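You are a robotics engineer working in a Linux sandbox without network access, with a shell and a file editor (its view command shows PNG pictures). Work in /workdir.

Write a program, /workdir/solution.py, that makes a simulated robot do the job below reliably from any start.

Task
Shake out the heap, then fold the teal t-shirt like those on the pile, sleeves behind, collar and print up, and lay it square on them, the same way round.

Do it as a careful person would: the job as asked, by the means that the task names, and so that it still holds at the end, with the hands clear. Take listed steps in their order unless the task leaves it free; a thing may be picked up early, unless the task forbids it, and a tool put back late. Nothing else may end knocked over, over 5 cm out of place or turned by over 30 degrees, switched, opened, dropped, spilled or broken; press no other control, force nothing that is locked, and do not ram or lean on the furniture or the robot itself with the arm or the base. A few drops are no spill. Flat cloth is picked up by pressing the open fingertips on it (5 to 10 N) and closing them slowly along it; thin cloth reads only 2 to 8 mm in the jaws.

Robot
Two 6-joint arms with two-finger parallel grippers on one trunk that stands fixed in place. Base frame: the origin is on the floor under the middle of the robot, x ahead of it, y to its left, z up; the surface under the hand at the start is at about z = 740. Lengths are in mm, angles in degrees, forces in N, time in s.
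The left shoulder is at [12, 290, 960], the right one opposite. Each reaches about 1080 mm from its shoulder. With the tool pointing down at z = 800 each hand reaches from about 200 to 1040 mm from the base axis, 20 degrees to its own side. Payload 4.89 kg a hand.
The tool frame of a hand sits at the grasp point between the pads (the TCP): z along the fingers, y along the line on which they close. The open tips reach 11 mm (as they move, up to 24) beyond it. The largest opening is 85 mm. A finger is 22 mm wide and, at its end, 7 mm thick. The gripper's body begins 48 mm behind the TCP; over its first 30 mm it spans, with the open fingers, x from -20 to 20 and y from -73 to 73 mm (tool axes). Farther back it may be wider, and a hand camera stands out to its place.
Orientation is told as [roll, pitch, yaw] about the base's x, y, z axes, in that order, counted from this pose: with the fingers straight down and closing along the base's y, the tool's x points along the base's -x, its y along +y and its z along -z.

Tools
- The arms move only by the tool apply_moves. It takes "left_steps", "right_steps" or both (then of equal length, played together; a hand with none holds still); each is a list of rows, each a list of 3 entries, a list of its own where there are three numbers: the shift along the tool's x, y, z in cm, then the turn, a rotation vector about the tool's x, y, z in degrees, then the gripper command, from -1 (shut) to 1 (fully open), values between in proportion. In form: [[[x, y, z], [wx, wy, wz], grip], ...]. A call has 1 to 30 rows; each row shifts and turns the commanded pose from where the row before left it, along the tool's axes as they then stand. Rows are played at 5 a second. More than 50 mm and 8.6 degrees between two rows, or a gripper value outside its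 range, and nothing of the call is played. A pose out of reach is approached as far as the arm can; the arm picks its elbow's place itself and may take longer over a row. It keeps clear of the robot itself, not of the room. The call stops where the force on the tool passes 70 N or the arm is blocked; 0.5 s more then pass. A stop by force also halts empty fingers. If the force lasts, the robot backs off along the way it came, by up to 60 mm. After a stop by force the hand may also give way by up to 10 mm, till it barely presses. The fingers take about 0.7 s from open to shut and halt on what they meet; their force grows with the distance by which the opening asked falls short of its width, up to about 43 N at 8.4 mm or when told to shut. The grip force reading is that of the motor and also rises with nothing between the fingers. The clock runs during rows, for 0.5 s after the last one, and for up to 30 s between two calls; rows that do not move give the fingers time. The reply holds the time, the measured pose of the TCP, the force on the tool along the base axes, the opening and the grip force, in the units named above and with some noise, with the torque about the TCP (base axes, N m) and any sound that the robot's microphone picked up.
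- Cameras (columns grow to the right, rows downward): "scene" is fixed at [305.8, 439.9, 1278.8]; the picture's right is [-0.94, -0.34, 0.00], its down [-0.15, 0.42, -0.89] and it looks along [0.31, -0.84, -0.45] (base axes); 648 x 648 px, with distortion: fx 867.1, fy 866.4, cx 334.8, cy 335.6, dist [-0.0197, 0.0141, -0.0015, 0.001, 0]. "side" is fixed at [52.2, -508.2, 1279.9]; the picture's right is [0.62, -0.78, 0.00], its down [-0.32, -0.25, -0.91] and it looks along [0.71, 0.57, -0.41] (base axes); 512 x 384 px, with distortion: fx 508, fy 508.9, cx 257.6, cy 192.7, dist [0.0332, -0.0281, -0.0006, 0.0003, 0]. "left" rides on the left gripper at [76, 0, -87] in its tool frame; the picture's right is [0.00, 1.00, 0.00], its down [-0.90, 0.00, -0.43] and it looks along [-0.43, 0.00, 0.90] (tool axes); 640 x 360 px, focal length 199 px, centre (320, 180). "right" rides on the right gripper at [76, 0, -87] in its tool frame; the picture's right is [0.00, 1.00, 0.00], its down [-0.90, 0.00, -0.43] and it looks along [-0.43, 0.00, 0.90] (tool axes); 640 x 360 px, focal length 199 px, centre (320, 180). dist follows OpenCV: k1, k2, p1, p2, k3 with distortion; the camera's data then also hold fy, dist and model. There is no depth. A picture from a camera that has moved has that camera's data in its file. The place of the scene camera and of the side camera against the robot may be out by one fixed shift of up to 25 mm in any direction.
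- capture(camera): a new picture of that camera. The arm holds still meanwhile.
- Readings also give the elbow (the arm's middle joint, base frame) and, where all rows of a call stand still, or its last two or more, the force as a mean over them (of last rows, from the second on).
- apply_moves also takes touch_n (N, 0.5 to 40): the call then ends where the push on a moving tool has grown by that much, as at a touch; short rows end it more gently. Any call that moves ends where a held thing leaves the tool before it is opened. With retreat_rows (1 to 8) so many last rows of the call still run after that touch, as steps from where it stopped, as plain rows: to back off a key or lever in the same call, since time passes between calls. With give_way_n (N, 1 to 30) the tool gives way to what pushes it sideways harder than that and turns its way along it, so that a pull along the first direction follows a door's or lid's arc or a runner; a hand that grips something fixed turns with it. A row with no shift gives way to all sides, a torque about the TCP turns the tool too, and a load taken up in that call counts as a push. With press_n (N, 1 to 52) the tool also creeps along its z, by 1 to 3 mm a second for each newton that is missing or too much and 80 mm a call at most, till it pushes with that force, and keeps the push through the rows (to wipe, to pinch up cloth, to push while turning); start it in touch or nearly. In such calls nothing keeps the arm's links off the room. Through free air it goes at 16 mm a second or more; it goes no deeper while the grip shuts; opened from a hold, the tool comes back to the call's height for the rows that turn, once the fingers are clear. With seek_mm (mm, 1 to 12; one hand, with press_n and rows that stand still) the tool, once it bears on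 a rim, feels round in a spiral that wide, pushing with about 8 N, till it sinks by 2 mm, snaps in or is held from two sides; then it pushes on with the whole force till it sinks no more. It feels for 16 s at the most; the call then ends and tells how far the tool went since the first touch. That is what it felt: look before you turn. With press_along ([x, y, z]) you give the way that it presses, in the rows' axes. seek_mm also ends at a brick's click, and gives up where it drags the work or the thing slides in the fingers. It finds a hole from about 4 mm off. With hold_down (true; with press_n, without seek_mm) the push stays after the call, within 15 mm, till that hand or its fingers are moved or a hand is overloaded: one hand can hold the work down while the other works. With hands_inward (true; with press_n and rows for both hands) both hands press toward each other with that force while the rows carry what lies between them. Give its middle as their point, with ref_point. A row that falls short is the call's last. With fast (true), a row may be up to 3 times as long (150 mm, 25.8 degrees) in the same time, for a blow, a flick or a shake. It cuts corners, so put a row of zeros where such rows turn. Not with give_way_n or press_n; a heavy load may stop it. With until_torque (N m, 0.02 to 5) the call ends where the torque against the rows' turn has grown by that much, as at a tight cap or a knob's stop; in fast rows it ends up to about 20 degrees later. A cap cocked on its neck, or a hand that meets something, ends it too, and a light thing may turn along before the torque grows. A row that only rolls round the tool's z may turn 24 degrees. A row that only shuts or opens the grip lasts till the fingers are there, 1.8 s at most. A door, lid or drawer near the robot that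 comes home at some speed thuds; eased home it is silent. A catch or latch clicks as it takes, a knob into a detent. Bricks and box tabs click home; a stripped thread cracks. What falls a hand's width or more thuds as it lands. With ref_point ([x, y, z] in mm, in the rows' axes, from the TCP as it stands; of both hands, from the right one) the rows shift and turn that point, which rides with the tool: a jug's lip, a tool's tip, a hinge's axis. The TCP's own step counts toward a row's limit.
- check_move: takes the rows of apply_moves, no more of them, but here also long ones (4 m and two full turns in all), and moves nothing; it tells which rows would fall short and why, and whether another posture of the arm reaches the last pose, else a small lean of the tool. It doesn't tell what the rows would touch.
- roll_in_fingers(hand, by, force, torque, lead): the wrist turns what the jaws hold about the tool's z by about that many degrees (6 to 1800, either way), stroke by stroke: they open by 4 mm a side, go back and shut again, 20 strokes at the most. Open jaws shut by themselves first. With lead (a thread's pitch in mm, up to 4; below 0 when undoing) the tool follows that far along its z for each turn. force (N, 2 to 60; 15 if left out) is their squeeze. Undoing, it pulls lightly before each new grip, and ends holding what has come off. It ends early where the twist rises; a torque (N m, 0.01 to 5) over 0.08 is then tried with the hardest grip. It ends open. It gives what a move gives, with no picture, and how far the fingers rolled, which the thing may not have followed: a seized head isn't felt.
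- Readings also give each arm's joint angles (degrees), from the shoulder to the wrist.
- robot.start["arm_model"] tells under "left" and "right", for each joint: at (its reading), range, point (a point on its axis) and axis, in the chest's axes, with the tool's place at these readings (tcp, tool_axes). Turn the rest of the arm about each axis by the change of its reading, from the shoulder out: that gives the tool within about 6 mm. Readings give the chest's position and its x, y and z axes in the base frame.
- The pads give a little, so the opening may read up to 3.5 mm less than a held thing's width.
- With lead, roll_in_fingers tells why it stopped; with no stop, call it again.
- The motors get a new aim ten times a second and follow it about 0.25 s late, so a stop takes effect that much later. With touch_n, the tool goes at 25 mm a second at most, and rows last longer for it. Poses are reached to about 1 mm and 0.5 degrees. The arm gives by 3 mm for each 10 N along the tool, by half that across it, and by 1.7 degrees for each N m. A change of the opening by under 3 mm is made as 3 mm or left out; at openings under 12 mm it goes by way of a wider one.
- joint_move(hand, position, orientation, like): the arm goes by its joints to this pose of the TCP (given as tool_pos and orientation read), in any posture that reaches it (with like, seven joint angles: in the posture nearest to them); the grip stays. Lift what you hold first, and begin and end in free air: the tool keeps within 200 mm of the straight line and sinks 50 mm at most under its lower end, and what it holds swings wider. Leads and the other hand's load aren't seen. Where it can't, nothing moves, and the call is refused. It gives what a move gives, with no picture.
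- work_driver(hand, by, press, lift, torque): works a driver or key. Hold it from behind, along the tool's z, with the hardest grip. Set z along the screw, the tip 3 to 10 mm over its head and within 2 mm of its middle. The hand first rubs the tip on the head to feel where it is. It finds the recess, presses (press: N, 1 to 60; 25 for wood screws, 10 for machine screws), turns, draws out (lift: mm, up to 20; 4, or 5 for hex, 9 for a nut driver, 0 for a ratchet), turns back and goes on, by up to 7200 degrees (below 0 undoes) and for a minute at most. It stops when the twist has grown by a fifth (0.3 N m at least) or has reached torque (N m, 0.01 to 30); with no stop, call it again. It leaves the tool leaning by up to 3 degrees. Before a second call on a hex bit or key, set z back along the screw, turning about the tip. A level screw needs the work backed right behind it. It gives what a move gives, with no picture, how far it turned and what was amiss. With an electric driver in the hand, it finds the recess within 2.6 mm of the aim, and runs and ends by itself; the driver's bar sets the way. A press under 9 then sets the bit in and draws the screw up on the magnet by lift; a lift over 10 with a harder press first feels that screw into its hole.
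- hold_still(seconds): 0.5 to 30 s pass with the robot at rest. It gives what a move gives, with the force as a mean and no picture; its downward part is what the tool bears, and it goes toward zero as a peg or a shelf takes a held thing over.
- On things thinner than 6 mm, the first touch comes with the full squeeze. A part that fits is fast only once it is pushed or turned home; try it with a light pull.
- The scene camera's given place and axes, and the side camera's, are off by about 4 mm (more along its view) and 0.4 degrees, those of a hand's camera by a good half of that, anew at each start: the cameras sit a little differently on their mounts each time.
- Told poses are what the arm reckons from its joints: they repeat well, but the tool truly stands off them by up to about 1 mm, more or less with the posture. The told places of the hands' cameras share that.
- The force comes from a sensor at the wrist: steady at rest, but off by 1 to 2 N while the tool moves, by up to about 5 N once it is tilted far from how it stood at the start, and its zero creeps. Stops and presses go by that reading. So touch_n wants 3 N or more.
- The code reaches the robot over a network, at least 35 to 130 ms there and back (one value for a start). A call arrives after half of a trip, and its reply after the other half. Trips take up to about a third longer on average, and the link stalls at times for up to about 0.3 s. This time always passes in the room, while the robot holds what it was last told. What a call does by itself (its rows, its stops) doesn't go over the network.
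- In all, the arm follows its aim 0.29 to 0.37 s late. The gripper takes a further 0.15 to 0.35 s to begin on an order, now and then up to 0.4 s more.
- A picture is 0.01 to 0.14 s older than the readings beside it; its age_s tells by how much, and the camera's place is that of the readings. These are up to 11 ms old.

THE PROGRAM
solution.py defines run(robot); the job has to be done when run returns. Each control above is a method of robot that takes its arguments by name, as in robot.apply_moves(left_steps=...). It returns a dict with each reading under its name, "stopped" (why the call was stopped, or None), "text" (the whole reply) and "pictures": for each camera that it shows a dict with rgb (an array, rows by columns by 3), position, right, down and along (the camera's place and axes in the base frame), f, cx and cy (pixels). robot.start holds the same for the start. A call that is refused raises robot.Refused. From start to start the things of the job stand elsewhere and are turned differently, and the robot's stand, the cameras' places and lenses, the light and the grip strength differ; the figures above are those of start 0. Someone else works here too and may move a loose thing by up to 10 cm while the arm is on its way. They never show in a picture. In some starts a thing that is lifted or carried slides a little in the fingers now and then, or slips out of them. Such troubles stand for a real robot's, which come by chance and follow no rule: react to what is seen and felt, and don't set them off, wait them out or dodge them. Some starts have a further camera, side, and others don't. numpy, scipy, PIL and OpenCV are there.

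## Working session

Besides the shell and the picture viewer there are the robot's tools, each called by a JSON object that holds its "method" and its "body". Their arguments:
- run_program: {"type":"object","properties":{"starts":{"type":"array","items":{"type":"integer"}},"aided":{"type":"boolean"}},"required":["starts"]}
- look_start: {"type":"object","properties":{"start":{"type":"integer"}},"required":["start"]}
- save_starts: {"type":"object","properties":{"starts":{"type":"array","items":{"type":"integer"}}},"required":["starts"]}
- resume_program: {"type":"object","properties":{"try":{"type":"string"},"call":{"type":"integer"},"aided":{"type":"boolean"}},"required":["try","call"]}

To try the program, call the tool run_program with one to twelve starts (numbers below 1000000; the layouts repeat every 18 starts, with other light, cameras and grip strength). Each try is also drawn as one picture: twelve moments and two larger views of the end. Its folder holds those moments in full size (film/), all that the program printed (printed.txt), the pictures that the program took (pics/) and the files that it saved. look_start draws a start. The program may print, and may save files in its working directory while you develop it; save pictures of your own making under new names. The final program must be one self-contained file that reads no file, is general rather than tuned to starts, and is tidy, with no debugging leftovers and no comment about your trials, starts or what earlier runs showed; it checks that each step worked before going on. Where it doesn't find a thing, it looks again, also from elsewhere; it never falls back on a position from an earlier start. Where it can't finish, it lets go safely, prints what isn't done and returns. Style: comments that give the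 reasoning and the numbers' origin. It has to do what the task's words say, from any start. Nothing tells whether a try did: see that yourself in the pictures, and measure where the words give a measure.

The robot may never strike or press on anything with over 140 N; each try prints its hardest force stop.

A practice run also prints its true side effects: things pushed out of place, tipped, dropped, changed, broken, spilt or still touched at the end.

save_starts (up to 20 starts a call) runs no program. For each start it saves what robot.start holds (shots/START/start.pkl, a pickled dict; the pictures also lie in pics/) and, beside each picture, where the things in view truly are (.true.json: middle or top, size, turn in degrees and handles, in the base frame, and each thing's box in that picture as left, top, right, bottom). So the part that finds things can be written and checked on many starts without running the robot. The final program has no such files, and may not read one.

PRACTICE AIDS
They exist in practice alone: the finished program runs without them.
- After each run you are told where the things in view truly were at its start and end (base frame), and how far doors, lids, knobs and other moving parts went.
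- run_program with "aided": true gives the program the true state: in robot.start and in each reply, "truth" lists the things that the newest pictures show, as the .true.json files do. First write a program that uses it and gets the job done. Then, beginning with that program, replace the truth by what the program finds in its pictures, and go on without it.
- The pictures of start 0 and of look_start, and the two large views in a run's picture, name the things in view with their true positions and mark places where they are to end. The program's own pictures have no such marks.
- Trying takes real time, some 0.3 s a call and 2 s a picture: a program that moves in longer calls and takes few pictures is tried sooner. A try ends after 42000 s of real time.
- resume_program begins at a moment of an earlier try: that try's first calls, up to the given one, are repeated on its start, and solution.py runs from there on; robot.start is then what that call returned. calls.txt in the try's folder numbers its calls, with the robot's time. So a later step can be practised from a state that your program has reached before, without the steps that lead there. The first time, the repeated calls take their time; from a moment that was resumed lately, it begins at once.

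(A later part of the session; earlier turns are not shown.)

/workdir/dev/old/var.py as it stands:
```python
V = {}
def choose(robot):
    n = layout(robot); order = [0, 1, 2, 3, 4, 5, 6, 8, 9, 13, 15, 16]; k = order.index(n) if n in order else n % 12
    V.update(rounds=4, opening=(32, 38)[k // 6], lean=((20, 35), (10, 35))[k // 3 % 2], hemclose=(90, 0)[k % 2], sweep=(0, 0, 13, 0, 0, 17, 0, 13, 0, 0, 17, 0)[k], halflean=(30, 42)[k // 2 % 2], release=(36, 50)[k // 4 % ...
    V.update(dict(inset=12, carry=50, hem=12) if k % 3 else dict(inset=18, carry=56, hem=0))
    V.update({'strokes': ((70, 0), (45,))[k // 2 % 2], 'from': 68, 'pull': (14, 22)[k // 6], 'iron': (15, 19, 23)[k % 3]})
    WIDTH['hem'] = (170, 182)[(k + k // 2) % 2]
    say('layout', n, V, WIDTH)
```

```bash
cd /workdir; cat dev/see.py dev/shape.py
```

```text
"""Shake out the heaped t-shirt, fold it like those on the pile and lay it square on them.

1. Shake out. The shirt is hung by a loose end, then by that end and the one farthest from it, then by its two
   hem corners. Laid down from there it lies flat, print down, with the collar toward the robot.
2. Fold. Each side goes onto the back together with its sleeve; then the hem is brought to the collar.
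3. Stack. The packet is lifted by its fold and laid on the pile, loose ends first. That turns it over, so that
   collar and print are up and the collar points away from the robot.

All is measured with the hand cameras, which are the best calibrated and can be brought right over the cloth.
Lengths are in mm and angles in degrees, in the robot's base frame; a heading counts from x toward y.
"""
import time, pickle #DEV
from collections import namedtuple

import cv2
import numpy as np
from scipy import ndimage
from scipy.spatial.transform import Rotation

# ---------------------------------------------------------------------------------------------------------------
# Seeing: the pictures are redrawn as one plan of the table, on which cloth is told by its colour.

TABLE_Z = 740.0
CELL = 2.0                        # about one pixel of a hand camera from 400 mm up
X_FAR, Y_LEFT = 1300.0, 900.0     # the plan covers all that the arms can reach
GRID_X, GRID_Y = np.meshgrid(np.arange(X_FAR, 100, -CELL), np.arange(Y_LEFT, -1000, -CELL), indexing='ij')
GRID = np.stack([GRID_X, GRID_Y], -1)
# The pixels of a hand camera that its own open fingers cover.
OWN_FINGERS = np.array([(0, 360), (0, 345), (115, 272), (165, 260), (225, 205), (262, 205), (262, 262), (250, 314),
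                        (390, 314), (380, 262), (380, 205), (418, 205), (478, 260), (528, 272), (640, 345),
                        (640, 360)], np.int32)


def unit(degrees):
    return np.array([np.cos(np.radians(degrees)), np.sin(np.radians(degrees))])


def heading(vector):
    return float(np.degrees(np.arctan2(vector[1], vector[0])))


def wrap(degrees, period=360.0):
    return (degrees + period / 2) % period - period / 2


def to_cell(xy):
    xy = np.asarray(xy, float)
    return np.stack([(Y_LEFT - xy[..., 1]) / CELL, (X_FAR - xy[..., 0]) / CELL], -1)


def from_cell(cell):
    cell = np.asarray(cell, float)
    return np.stack([X_FAR - cell[..., 1] * CELL, Y_LEFT - cell[..., 0] * CELL], -1)


def disc(radius):
    n = 2 * int(round(radius / CELL)) + 1
    return cv2.getStructuringElement(cv2.MORPH_ELLIPSE, (n, n))


def grow(mask, mm):
    return cv2.distanceTransform((~mask).astype(np.uint8), cv2.DIST_L2, 5) * CELL <= mm


def area(mask):
    return mask.sum() * CELL ** 2


def filled(polygon):
    return cv2.fillPoly(np.zeros(GRID_X.shape, np.uint8), [np.round(to_cell(polygon)).astype(np.int32)], 1) > 0


def hull(mask):
    return filled(cv2.convexHull(GRID[mask].astype(np.float32))[:, 0])


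def pieces(mask, least):
    """The connected parts of a mask that cover at least so many mm2, the largest first."""
    labels, _ = ndimage.label(mask)
    sizes = np.bincount(labels.ravel())[1:] * CELL ** 2
    return [labels == i + 1 for i in np.argsort(-sizes) if sizes[i] >= least]


def project(picture, points):
    rays = points - picture['position']
    scale = picture['f'] / np.maximum(rays @ picture['along'], 1e-3)
    return picture['cx'] + scale * (rays @ picture['right']), picture['cy'] + scale * (rays @ picture['down'])


def balanced(picture):
    """The picture without its colour cast. The table is grey, and fills most of the rows above the fingers."""
    rgb = picture['rgb'].astype(np.float32) + 1
    level = rgb.mean(-1)
    grey = (np.ptp(rgb, axis=-1) < 0.3 * level) & (level > 60) & (level < 245)
    grey[210:] = False
    cast = np.median(rgb[grey] / level[grey][:, None], axis=0) if grey.sum() > 500 else np.ones(3)
    return (rgb / cast).astype(np.float32)


class View:
    """A plan of the level z; each spot is taken from the nearest camera that sees it."""

    def __init__(self, pictures, z=TABLE_Z + 4):
        points = np.dstack([GRID, np.full(GRID_X.shape, z)])
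        self.rgb = np.zeros(points.shape, np.float32)
        nearest = np.full(GRID_X.shape, np.inf)
        for picture in pictures:
            columns, rows = (a.astype(np.float32) for a in project(picture, points))
            clear = np.ones(picture['rgb'].shape[:2], np.uint8)
            cv2.fillPoly(clear, [OWN_FINGERS], 0)
            clear[[0, -1]] = clear[:, [0, -1]] = 0
            away = np.linalg.norm(points - picture['position'], axis=-1)
            take = (cv2.remap(clear, columns, rows, cv2.INTER_NEAREST) > 0) & (away < nearest)
            self.rgb[take] = cv2.remap(balanced(picture), columns, rows, cv2.INTER_LINEAR)[take]
            nearest[take] = away[take]
        self.seen = np.isfinite(nearest)
        r, g, b = np.moveaxis(cv2.GaussianBlur(self.rgb, (0, 0), 0.7) + 1, -1, 0)
        # Ratios hold in any light. Green over red is 0.3 on teal and 0 on grey, so a blurred edge lies halfway.
        self.teal = self.seen & ((g - r) / (g + r) > 0.15) & (g > 0.98 * b) & (g > 22)
        # Green over blue is 0.08 on teal and at least 0.2 on the yellow print, even where that is overexposed.
        # (g - b) / (r - b) is at least 0.7 on the print and 0.5 on wood and cardboard.
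        warm = ((g - b) / (g + b) > 0.13) & (r > 0.85 * g)
        self.yellow = self.seen & warm & (g - b > 0.62 * (r - b)) & grow(self.teal, 25)
        self.grey = self.seen & (np.ptp([r, g, b], axis=0) < 0.2 * g) & (g > 45)
        cloth = cv2.morphologyEx((self.teal | self.yellow).astype(np.uint8), cv2.MORPH_OPEN, disc(2))
        self.cloth = ndimage.binary_fill_holes(cloth)

    def gears(self):
        """The middles of the printed gears of which at least half shows (a whole one covers 7000 mm2)."""
        return [GRID[gear].mean(0) for gear in pieces(ndimage.binary_fill_holes(self.yellow), 3500)]

    def creasing(self, region):
        """By what share the brightness of the unprinted cloth in a region varies over 3 to 12 mm, a crease's size."""
        plain = (region & ~grow(~self.teal, 8)).astype(np.float32)
        sums = np.dstack([np.log(self.rgb[..., 1] + 1) * plain, plain])
        fine, coarse = (np.divide(*cv2.GaussianBlur(sums, (0, 0), mm / CELL)[plain > 0].T) for mm in (3, 12))
        return float(np.std(fine - coarse))


# ---------------------------------------------------------------------------------------------------------------
# Shapes: the outlines of the flat and of the folded shirt, and how they are found in a plan.

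class Frame:
    """A place on the table: v runs along its heading and u to the left of that."""

    def __init__(self, origin, angle):
        self.origin, self.angle = np.asarray(origin, float), float(angle)
        self.axes = np.array([unit(angle + 90), unit(angle)])

    def xy(self, uv):
        return self.origin + np.asarray(uv, float) @ self.axes

    def uv(self, xy):
        return (np.asarray(xy, float) - self.origin) @ self.axes.T


class Pattern:
    """A symmetric outline, given as the named parts of its half with u > 0 and sampled every 12 mm."""

    def __init__(self, half):
        whole = [(name, side, np.array(line, float)[::side] * [side, 1])
                 for side in (1, -1) for name, line in half[::side]]
        self.corners = np.vstack([line for _, _, line in whole])
        samples = []
        for name, side, line in whole:
            for start, step in zip(line, np.diff(line, axis=0)):
                n = max(1, round(np.linalg.norm(step) / 12))
                outward = np.array([step[1], -step[0]]) / np.linalg.norm(step)
                samples += [(start + (i + 0.5) / n * step, outward, name, side) for i in range(n)]
        self.points, self.normals, self.names, self.sides = (np.array(column) for column in zip(*samples))


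# The garment's own measures. Flat, v runs from the collar to the hem; folded, from the fold to the collar.
TEE = Pattern([('collar', [(0, 17), (30, 13), (55, 0)]),
               ('shoulder', [(55, 0), (75, 15), (149, 45)]),
               ('sleeve', [(149, 45), (198, 70), (273, 123), (217, 215), (179, 204)]),
               ('side', [(179, 204), (177, 481)]),
               ('hem', [(177, 481), (0, 481)])])
FOLDED = Pattern([('fold', [(0, -113), (99, -110)]),
                  ('side', [(99, -110), (101, 105)]),
                  ('top', [(101, 105), (0, 108)])])
GEAR = np.array([4.0, -43.0])     # the middle of the print on a folded shirt
PILE_Z = TABLE_Z + 39             # the pile's top: two folded shirts


def border(mask):
    lines, _ = cv2.findContours(mask.astype(np.uint8), cv2.RETR_EXTERNAL, cv2.CHAIN_APPROX_NONE)
    return from_cell(max(lines, key=len)[:, 0])


def sample(field, xy):
    return ndimage.map_coordinates(field, np.moveaxis(to_cell(xy), -1, 0)[::-1], order=1, mode='nearest')


class Fit(Frame):
    """Where a pattern lies best on a piece of cloth, of which parts may be turned in.

    about: the heading that it must have within 35 degrees. anchor: (uv, xy), a point of it and where that lies.
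    Places and turns are complex numbers here, so that many guesses are refined at once.
    """

    def __init__(self, mask, pattern, about=None, anchor=None):
        inside = mask.astype(np.uint8)
        outer, inner = (cv2.distanceTransform(part, cv2.DIST_L2, 5) for part in (1 - inside, inside))
        field = CELL * (outer - inner + inside - 0.5)       # distance from the cloth's edge, negative on the cloth
        rim = border(mask) @ [1, 1j]
        points, normals = pattern.points @ [1j, 1], pattern.normals @ [1j, 1]

        # Each guess lays one point of the pattern on one point of the rim, edge along edge.
        along = np.roll(rim, -8) - np.roll(rim, 8)
        turn = (-1j * along / np.maximum(abs(along), 1e-6))[::6, None] / normals[::3]
        shift = rim[::6, None] - turn * points[::3]
        likely = abs(wrap(np.degrees(np.angle(turn)) - (about or 0))) <= (180 if about is None else 35)
        if anchor:
            miss = abs(shift + turn * (anchor[0] @ [1j, 1]) - anchor[1] @ [1, 1j])
            likely &= miss <= max(25, miss.min())
        turn, shift = turn[likely][:, None], shift[likely][:, None]

        def match(tolerance, every=1):
            """A point counts where the cloth's edge is near it and runs the same way."""
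            p, n = shift + turn * points[::every], turn * normals[::every]
            before, behind = (sample(field, np.stack([q.real, q.imag], -1)) for q in (p + 6 * n, p - 6 * n))
            gap = (before + behind) / 2
            return np.clip((before - behind) / 10, 0, 1) ** 2 * np.exp(-(gap / tolerance) ** 2), gap, p, n

        # The best guesses are refined by damped least squares; a turn counts as the shift that it makes at 200 mm.
        best = np.argsort(-match(14, 2)[0].sum(1))[:120]
        turn, shift = turn[best], shift[best]
        for tolerance in (25, 20, 15, 12, 10, 8, 8, 8):
            weight, gap, p, n = match(tolerance)
            slope = np.stack([n.real, n.imag, ((p - shift).conj() * n).imag / 200], -1)
            normal = np.einsum('hp,hpi,hpj->hij', weight, slope, slope) + 0.3 * np.eye(3)
            step = -np.linalg.solve(normal, np.einsum('hp,hpi->hi', weight * gap, slope)[..., None])
            shift, turn = shift + step[:, 0] + 1j * step[:, 1], turn * np.exp(1j * step[:, 2] / 200)

        # Cloth can be missing from the pattern but can hardly lie outside it, so that share of the rim counts against.
        weight = match(10)[0]
        corners = pattern.corners[:, ::-1].astype(np.float32)
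        spill = np.array([np.mean([cv2.pointPolygonTest(corners, (q.real, q.imag), True) < -20 for q in guess])
                          for guess in (rim[::12] - shift) / turn])
        best = np.argmax(weight.mean(1) - 0.5 * spill)
        super().__init__([shift[best, 0].real, shift[best, 0].imag], np.degrees(np.angle(turn[best, 0])))
        self.pattern, self.weight, self.spill = pattern, weight[best], spill[best]

    def share(self):
        """The share of the pattern's outline that the cloth's edge follows."""
        return float(self.weight.mean())

    def shares(self, name):
        """The same for one part of the outline, on each side of the pattern; the poorer side comes first."""
        part = self.pattern.names == name
        return sorted(self.weight[part & (self.pattern.sides == side)].mean() for side in (1, -1))


class Outline:
    """The edges of a piece of cloth, measured in a frame."""

    def __init__(self, mask, frame):
        self.uv = frame.uv(border(mask))
        self.frame = frame #DEV

    def extreme(self, axis, sign, at):
        """The median over five neighbouring cuts, so that a small notch or tip doesn't count."""
        cuts = [self.uv[abs(self.uv[:, 1 - axis] - (at + shift)) < 2.5, axis] for shift in (-8, -4, 0, 4, 8)]
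        found = [(sign * cut).max() for cut in cuts if len(cut)]
        if not found:
            raise Trouble('a part of the shirt is not where it belongs')
        return sign * float(np.median(found))

    def side(self, sign, v):
        return self.extreme(0, sign, v)

    def end(self, sign, u):
        return self.extreme(1, sign, u)

    def side_line(self, sign, v0, v1):
        """One side as a straight line, u over v."""
        rows = np.arange(v0, v1, 16.0)
        return np.polynomial.Polynomial.fit(rows, [self.side(sign, v) for v in rows], 1).convert()


def loose_end(mask):
    """The spot and the heading of the part that stands out most from a heap: the one with the least cloth round it."""
    rim, cloth = border(mask), GRID[mask]
    crowd = sum(cv2.filter2D(mask.astype(np.float32), -1, disc(r) / disc(r).sum()) for r in (50, 80))
    lobe = cloth[np.linalg.norm(cloth - rim[np.argmin(sample(crowd, rim))], axis=1) < 75]
    outward = heading(lobe.mean(0) - cloth.mean(0))
    reach = lobe @ unit(outward)
    return lobe[reach > reach.max() - 35].mean(0), outward


def onto_cloth(mask, xy):
    """The spot nearest to xy that lies half a finger's width and a little more inside the cloth."""
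    cloth = GRID[~grow(~mask, 14)]
    return cloth[np.argmin(np.linalg.norm(cloth - xy, axis=1))]


def find_pile(view, last):
    """The pile is the cloth round a gear that fits the folded outline; the gear also tells which way round it lies.

    last is its frame as it was last seen, if it has been. Nobody moves it by over 100 mm, so a gear that lies much
    farther off belongs to the loose shirt.
    """
    fits = [Fit(view.cloth & (np.linalg.norm(GRID - gear, axis=-1) < 230), FOLDED, anchor=(GEAR, gear))
            for gear in view.gears() if last is None or np.linalg.norm(gear - last.xy(GEAR)) < 170]
    return max((fit for fit in fits if fit.share() > 0.5), key=Fit.share, default=None)


def near_edge(view, pile):
    """The x of the table's near edge, found in the 500 mm to the left of the pile.

    Should the colours mislead, the pile bounds it: that lies wholly on the table, and near this edge.
    """
    top = cv2.morphologyEx((view.grey | grow(view.cloth, 20)).astype(np.uint8), cv2.MORPH_OPEN, disc(10)) > 0
    column, row = to_cell(pile.origin).astype(int)
    edge = np.median([GRID_X[row + np.argmin(top[row:, c]), c] for c in range(column - 250, column, 4)])
    return float(np.clip(edge, pile.origin[0] - 260, pile.origin[0] - 150))
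```

```bash
cd /workdir; cat dev/arms.py dev/var.py dev/log.py
```

```text
# ---------------------------------------------------------------------------------------------------------------
# Moving: poses of the fingertips become rows for apply_moves.

HANDS = ('left', 'right')
SIDE = {'left': 1.0, 'right': -1.0}
DOWN = np.diag([-1.0, 1.0, -1.0])     # the tool's axes at orientation [0, 0, 0]
TIP = 24.0                            # the shut fingertips reach so far beyond the TCP
SHUT, OPEN = 0.0, 85.0
KEEP = np.nan
UPRIGHT = (0.0, 0.0)


class Trouble(Exception):
    """A step has not worked; the job can be begun again."""


class Lost(Exception):
    """A thing can't be found from anywhere; the job can't go on."""


def pose(xy=(KEEP, KEEP), z=KEEP, yaw=KEEP, tilt=(KEEP, KEEP), opening=KEEP):
    """A pose of the shut fingertips; what is left out stays as it is.

    The fingers close along the heading yaw + 90. tilt points the way that they point, and is as long as their lean.
    """
    return np.array([*xy, z, yaw, *tilt, opening], float)


def tool_axes(yaw, tilt):
    lean, turn = (cv2.Rodrigues(np.radians(np.array(vector, float)))[0]
                  for vector in ([tilt[1], -tilt[0], 0], [0, 0, yaw]))
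    return lean @ turn @ DOWN


def tip_shortfall(opening):
    """How much shorter open fingers are than shut ones: they swing on 57 mm links (13 mm when fully open)."""
    return max(0.0, 56.0 - np.sqrt(57.15 ** 2 - (opening / 2 - 4.9) ** 2))


class Arms:
    # From the arm model: the wrist lies 242 mm behind the TCP and hangs on a 100 mm link, 134 mm beside the plane
    # of upper arm and forearm. These two span from 150 to 817 mm; the elbow is kept off both of its limits.
    WRIST, LINK, OFFSET, SPAN = 242.0, 100.0, 134.0, (180.0, 803.0)
    TRUNK = 275.0     # a wrist that stays so far ahead keeps its link clear of the trunk

    def __init__(self, robot):
        self.robot, self.state = robot, dict(robot.start)
        self.base = {h: np.add(robot.start['chest position'], robot.start['arm_model'][h]['point'][0]) for h in HANDS}
        self.aim = {h: self.measured(h) for h in HANDS}

    def axes(self, hand):
        return Rotation.from_euler('xyz', self.state[hand + '_orientation'], degrees=True).as_matrix() @ DOWN

    def tip(self, hand):
        return np.array(self.state[hand + '_tool_pos']) + TIP * self.axes(hand)[:, 2]

    def measured(self, hand):
        """The pose that the hand is in. Under 15 mm its fingers are taken to be shut on something."""
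        axes, tip, opening = self.axes(hand), self.tip(hand), self.state[hand + '_opening']
        tilt = np.degrees(np.arccos(np.clip(-axes[2, 2], -1, 1))) * unit(heading(axes[:, 2]))
        yaw = heading((tool_axes(0, tilt) @ DOWN).T @ axes[:, 1]) - 90
        return pose(tip[:2], tip[2], wrap(yaw), tilt, opening if opening > 15 else SHUT)

    def holds(self, hand, least=1.2):
        """Empty fingers read 0, and a sound pinch of cloth 2 to 8 mm."""
        return self.aim[hand][6] == SHUT and self.state[hand + '_opening'] > least

    def wrist(self, hand, tip, axes):
        return tip - (TIP + self.WRIST) * axes[:, 2] - self.base[hand]

    def stretch(self, hand, tip, axes):
        """How far upper arm and forearm have to span for this pose."""
        wrist = self.wrist(hand, tip, axes)
        plane = heading(wrist) + SIDE[hand] * np.degrees(np.arcsin(min(1.0, self.OFFSET / np.hypot(*wrist[:2]))))
        link = np.cross(axes[:, 2], [*unit(plane + 90), 0])
        end = wrist - self.LINK * link / np.linalg.norm(link)
        return np.hypot(end[:2] @ unit(plane), end[2])

    def cramp(self, hand, tip, axes):
        """By how much this pose is too near the robot."""
        ahead = (self.base[hand] + self.wrist(hand, tip, axes))[0]
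        return max(0.0, self.TRUNK - ahead, self.SPAN[0] - self.stretch(hand, tip, axes))

    def reaching(self, hand, p):
        """TCP, tool axes and opening for a pose. Cloth doesn't mind a lean, so the hand leans as its reach needs:
        outward where the arm would be too short, and back toward the robot where the arm would be cramped.
        """
        outward = unit(heading(p[:3] - self.base[hand]) + 5 * SIDE[hand])
        least = np.inf
        for lean in range(80):
            leaning = tool_axes(p[3], p[4:6] + lean * outward)
            stretch = self.stretch(hand, p[:3], leaning)
            if stretch > least - 0.3:
                break
            axes, least = leaning, stretch
            if stretch < self.SPAN[1]:
                break
        for lean in range(1, 60):
            if not self.cramp(hand, p[:3], axes):
                break
            axes = tool_axes(p[3], p[4:6] - (lean, 0))
        return p[:3] - TIP * axes[:, 2], axes, p[6]

    @staticmethod
    def rows(path):
        return [[(axes.T @ (there - here) / 10).tolist(),
                 Rotation.from_matrix(axes.T @ new_axes).as_rotvec(degrees=True).tolist(),
                 float(np.clip(2 * opening / OPEN - 1, -1, 1))]
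                for (here, axes, _), (there, new_axes, opening) in zip(path, path[1:])]

    def move(self, *legs, step=45.0, **options):
        """Goes through the legs in straight lines, by at most step mm a row.

        A leg maps hands to poses. It may have a 'step' of its own, and 'rows', the least that it lasts.
        """
        hands = [h for h in HANDS if any(h in leg for leg in legs)]
        now = {h: np.r_[self.tip(h), self.aim[h][3:]] for h in hands}
        path = {h: [(np.array(self.state[h + '_tool_pos']), self.axes(h), now[h][6])] for h in hands}
        for leg in legs:
            goal = {h: np.where(np.isnan(leg.get(h, pose())), now[h], leg.get(h, pose())) for h in hands}
            length = max(np.linalg.norm((goal[h] - now[h])[:3]) for h in hands)
            least = max(leg.get('rows', 1), int(np.ceil(length / leg.get('step', step))))
            for n in range(least, least + 40):      # a row may turn by 25.8 degrees, or by 8.6 in a press
                part = {h: [self.reaching(h, p) for p in np.linspace(now[h], goal[h], n + 1)] for h in hands}
                if max(np.linalg.norm(row[1]) for h in hands for row in self.rows(part[h])) <= (7.5 if options else 20):
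                    break
            for h in hands:
                path[h] += part[h][1:]
            now = goal
        self.aim.update(now)
        rows = {h: self.rows(path[h]) for h in hands}
        for i in range(0, len(rows[hands[0]]), 30):
            self.play({h + '_steps': rows[h][i:i + 30] for h in hands}, options)
        # A call ends without a word at a row that is out of reach. The next move then starts from where the hand is.
        miss = max(np.linalg.norm(self.tip(h) - now[h][:3]) for h in hands)
        if miss > 20:
            self.aim.update({h: np.r_[self.measured(h)[:6], now[h][6]] for h in hands})
        if miss > 60:
            raise Trouble('a pose is out of reach')

    def play(self, steps, options):
        shift, turn = np.max([np.linalg.norm(row[:2], axis=1) for rows in steps.values() for row in rows], axis=0)
        fast = {'fast': True} if shift > 4.99 or turn > 8.55 else {}
        try:
            self.state.update(self.robot.apply_moves(**steps, **fast, **options))
            LOG(self, options) #DEV
            fault = self.state['stopped']
        except self.robot.Refused as refusal:
            fault = refusal
        if fault:
            self.aim = {h: self.measured(h) for h in HANDS}
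            raise Trouble(f'a move was not carried out ({fault})')

    def picture(self, hand):
        reply = self.robot.capture(camera=hand) #DEV
        LOGP(self, hand, reply); return reply['pictures'][hand] #DEV
        return self.robot.capture(camera=hand)['pictures'][hand]

    def stance(self, hand, xy, closing, wanted=0.0):
        """Yaw and tilt for a pinch that closes as nearly along the given heading as the reach allows.

        The hand leans only about its closing line, so that both tips bear, and as nearly as it can by the wanted
        angle. Of the two yaws that close alike it takes the one that keeps its camera away from the other hand.
        """
        choices = []
        for swing in (0, 15, -15, 30, -30, 45, -45, 60, -60, 75, -75, 90):
            yaw = wrap(closing + swing - 90 + 45 * SIDE[hand], 180) - 45 * SIDE[hand]
            away = unit(yaw) * np.sign(unit(yaw) @ (xy - self.base[hand][:2]))
            for lean in range(-21, 36, 3):
                place = hand, np.r_[xy, TABLE_Z], tool_axes(yaw, lean * away)
                short = max(self.cramp(*place), self.stretch(*place) - self.SPAN[1] + 3)
                choices.append((abs(swing) + 1.5 * abs(lean - wanted) + 20 * short, yaw, lean * away))
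        return min(choices, key=lambda choice: choice[0])[1:]

    def pinch(self, spots, opening, top=TABLE_Z + 4, over=66.0):
        """Presses the open tips on the cloth with 7 N and shuts them along it.

        spots maps hands to (xy, closing heading) and perhaps a wanted lean. top is the height of the cloth, and
        over the room kept above it on the way there.
        """
        stances = {h: self.stance(h, *spot) for h, spot in spots.items()}
        # A leaning finger meets the cloth with a corner, some 9 mm beside its middle.
        low = {h: top - tip_shortfall(opening) + 9 * np.sin(np.radians(np.hypot(*stances[h][1]))) for h in spots}
        self.move({h: pose(spots[h][0], top + over, *stances[h], opening) for h in spots},
                  {'step': 40, **{h: pose(z=low[h] + 10) for h in spots}}, {h: pose(z=low[h]) for h in spots}, step=100)
        if any(np.linalg.norm(self.tip(h)[:2] - spots[h][0]) > 15 for h in spots):
            raise Trouble('a hand does not reach its spot')
        self.move({'rows': 2, **{h: pose() for h in spots}}, {h: pose(opening=SHUT) for h in spots}, press_n=7.0)

V = {}
def choose(robot):
    n = layout(robot); order = [17, 0, 2, 3, 7, 10, 11, 16, 13, 12, 4, 8]; k = order.index(n) if n in order else n % 12
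    V.update(force=('hang2', 'pile', 'strip', 'packet', 'carry', 'hang1')[k % 6])
    say('layout', n, V)
def FORCE(job, where):
    if V.get('force') == where: V['force'] = None; say('FORCED', where); return True
def BUDGET(job):
    if time.time() - T0 > 9000: raise SystemError('budget')

T0 = time.time(); TRUTH = {}
def LOG(a, options):
    s = a.state
    print(f"  [{time.time()-T0:5.0f}] t={s['t']} {options or ''} {s['stopped'] or ''}", *[f"| {h[0]} {np.round(a.tip(h)).astype(int).tolist()} {np.round(s[h+'_orientation']).astype(int).tolist()} F{s[h+'_wrist_force']} o{s[h+'_opening']}" for h in HANDS], file=LOGF, flush=True)
    for h in HANDS:
        e = np.linalg.norm(a.tip(h)[:2] - a.aim[h][:2])
        if e > 8: print('     SHORT', h, round(e), file=LOGF, flush=True)
    extra = [l for l in s['text'].split('\n') if not l.startswith(('t:', 'left', 'right', 'chest', 'stopped'))]
    if extra: print('     TEXT', extra, file=LOGF, flush=True)
    for t in s.get('truth') or []:
        if t['name'] == 'teal t-shirt' and VERBOSE: print('        truth', [np.round(t[k]).astype(int).tolist() for k in ('own_corners', 'neck')], t['top_z'], file=LOGF, flush=True)
VERBOSE = True
PILE = {}
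def LOGP(a, hand, reply):
    for t in reply.get('truth') or []:
        if t['name'].startswith('folded') and t['centre'][2] > 760: PILE.update(t)
    for t in reply.get('truth') or []:
        if t['name'] == 'teal t-shirt':
            TRUTH.update(t); print(f"  pic {hand} t={a.state['t']}", [np.round(t[k]).astype(int).tolist() for k in ('own_corners', 'neck')], t['lies_open'], t['top_z'], file=LOGF, flush=True)
LOGF = open('log.txt', 'w')
def say(*a): print(*a, file=LOGF, flush=True)
NSHOT = [0]
def show(view, name, marks=(), polys=()):
    im = view.rgb.clip(0, 255).astype(np.uint8)
    for p in marks: cv2.circle(im, tuple(np.round(to_cell(p[:2])).astype(int).tolist()), 3, (255, 0, 0), 1)
    for p in polys: cv2.polylines(im, [np.round(to_cell(p)).astype(np.int32)], True, (255, 0, 255), 1)
    NSHOT[0] += 1
    cv2.imwrite(f'v{NSHOT[0]:02d}_{name}.png', im[..., ::-1])
def guarded(f):
    def g(robot):
        import traceback
        try: f(robot)
        except Exception as e:
            traceback.print_exc(file=LOGF); LOGF.flush(); print('EXC', repr(e)[:150])
    return g
HEAPS = {0: [637, -92], 1: [505, 48], 2: [544, -22], 3: [527, -72], 4: [745, -224], 5: [670, 117], 6: [664, 0], 7: [509, 85], 8: [428, 117], 9: [534, 88], 10: [585, 129], 11: [569, -56], 12: [601, -35], 13: [658, 4], 14: [616, 13], 15: [529, -60], 16: [605, 70], 17: [731, 17]}
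def layout(robot):
    T = [t for t in robot.start.get('truth', []) if t['name'] == 'teal t-shirt']
    return min(HEAPS, key=lambda n: np.hypot(*(np.array(HEAPS[n]) - T[0]['centre'][:2]))) if T else 0
FAKE = False
def parts(f): return ' '.join(f'{n}:{f.shares(n)[0]:.1f}/{f.shares(n)[1]:.1f}' for n in dict.fromkeys(f.pattern.names))
def profile(o):
    def r(f, *a):
        try: return int(round(f(*a)))
        except Trouble: return None
    return f"L{[r(o.side, 1, v) for v in (50, 135, 200, 300, 380, 450)]} R{[r(o.side, -1, v) for v in (50, 135, 200, 300, 380, 450)]} ends{[[r(o.end, s, u) for u in (80, 55, 0, -55, -80)] for s in (-1, 1)]} top {TRUTH.get('top_z')} neck {np.round(o.frame.uv(TRUTH['neck'][:2])) if TRUTH else ''}"
```

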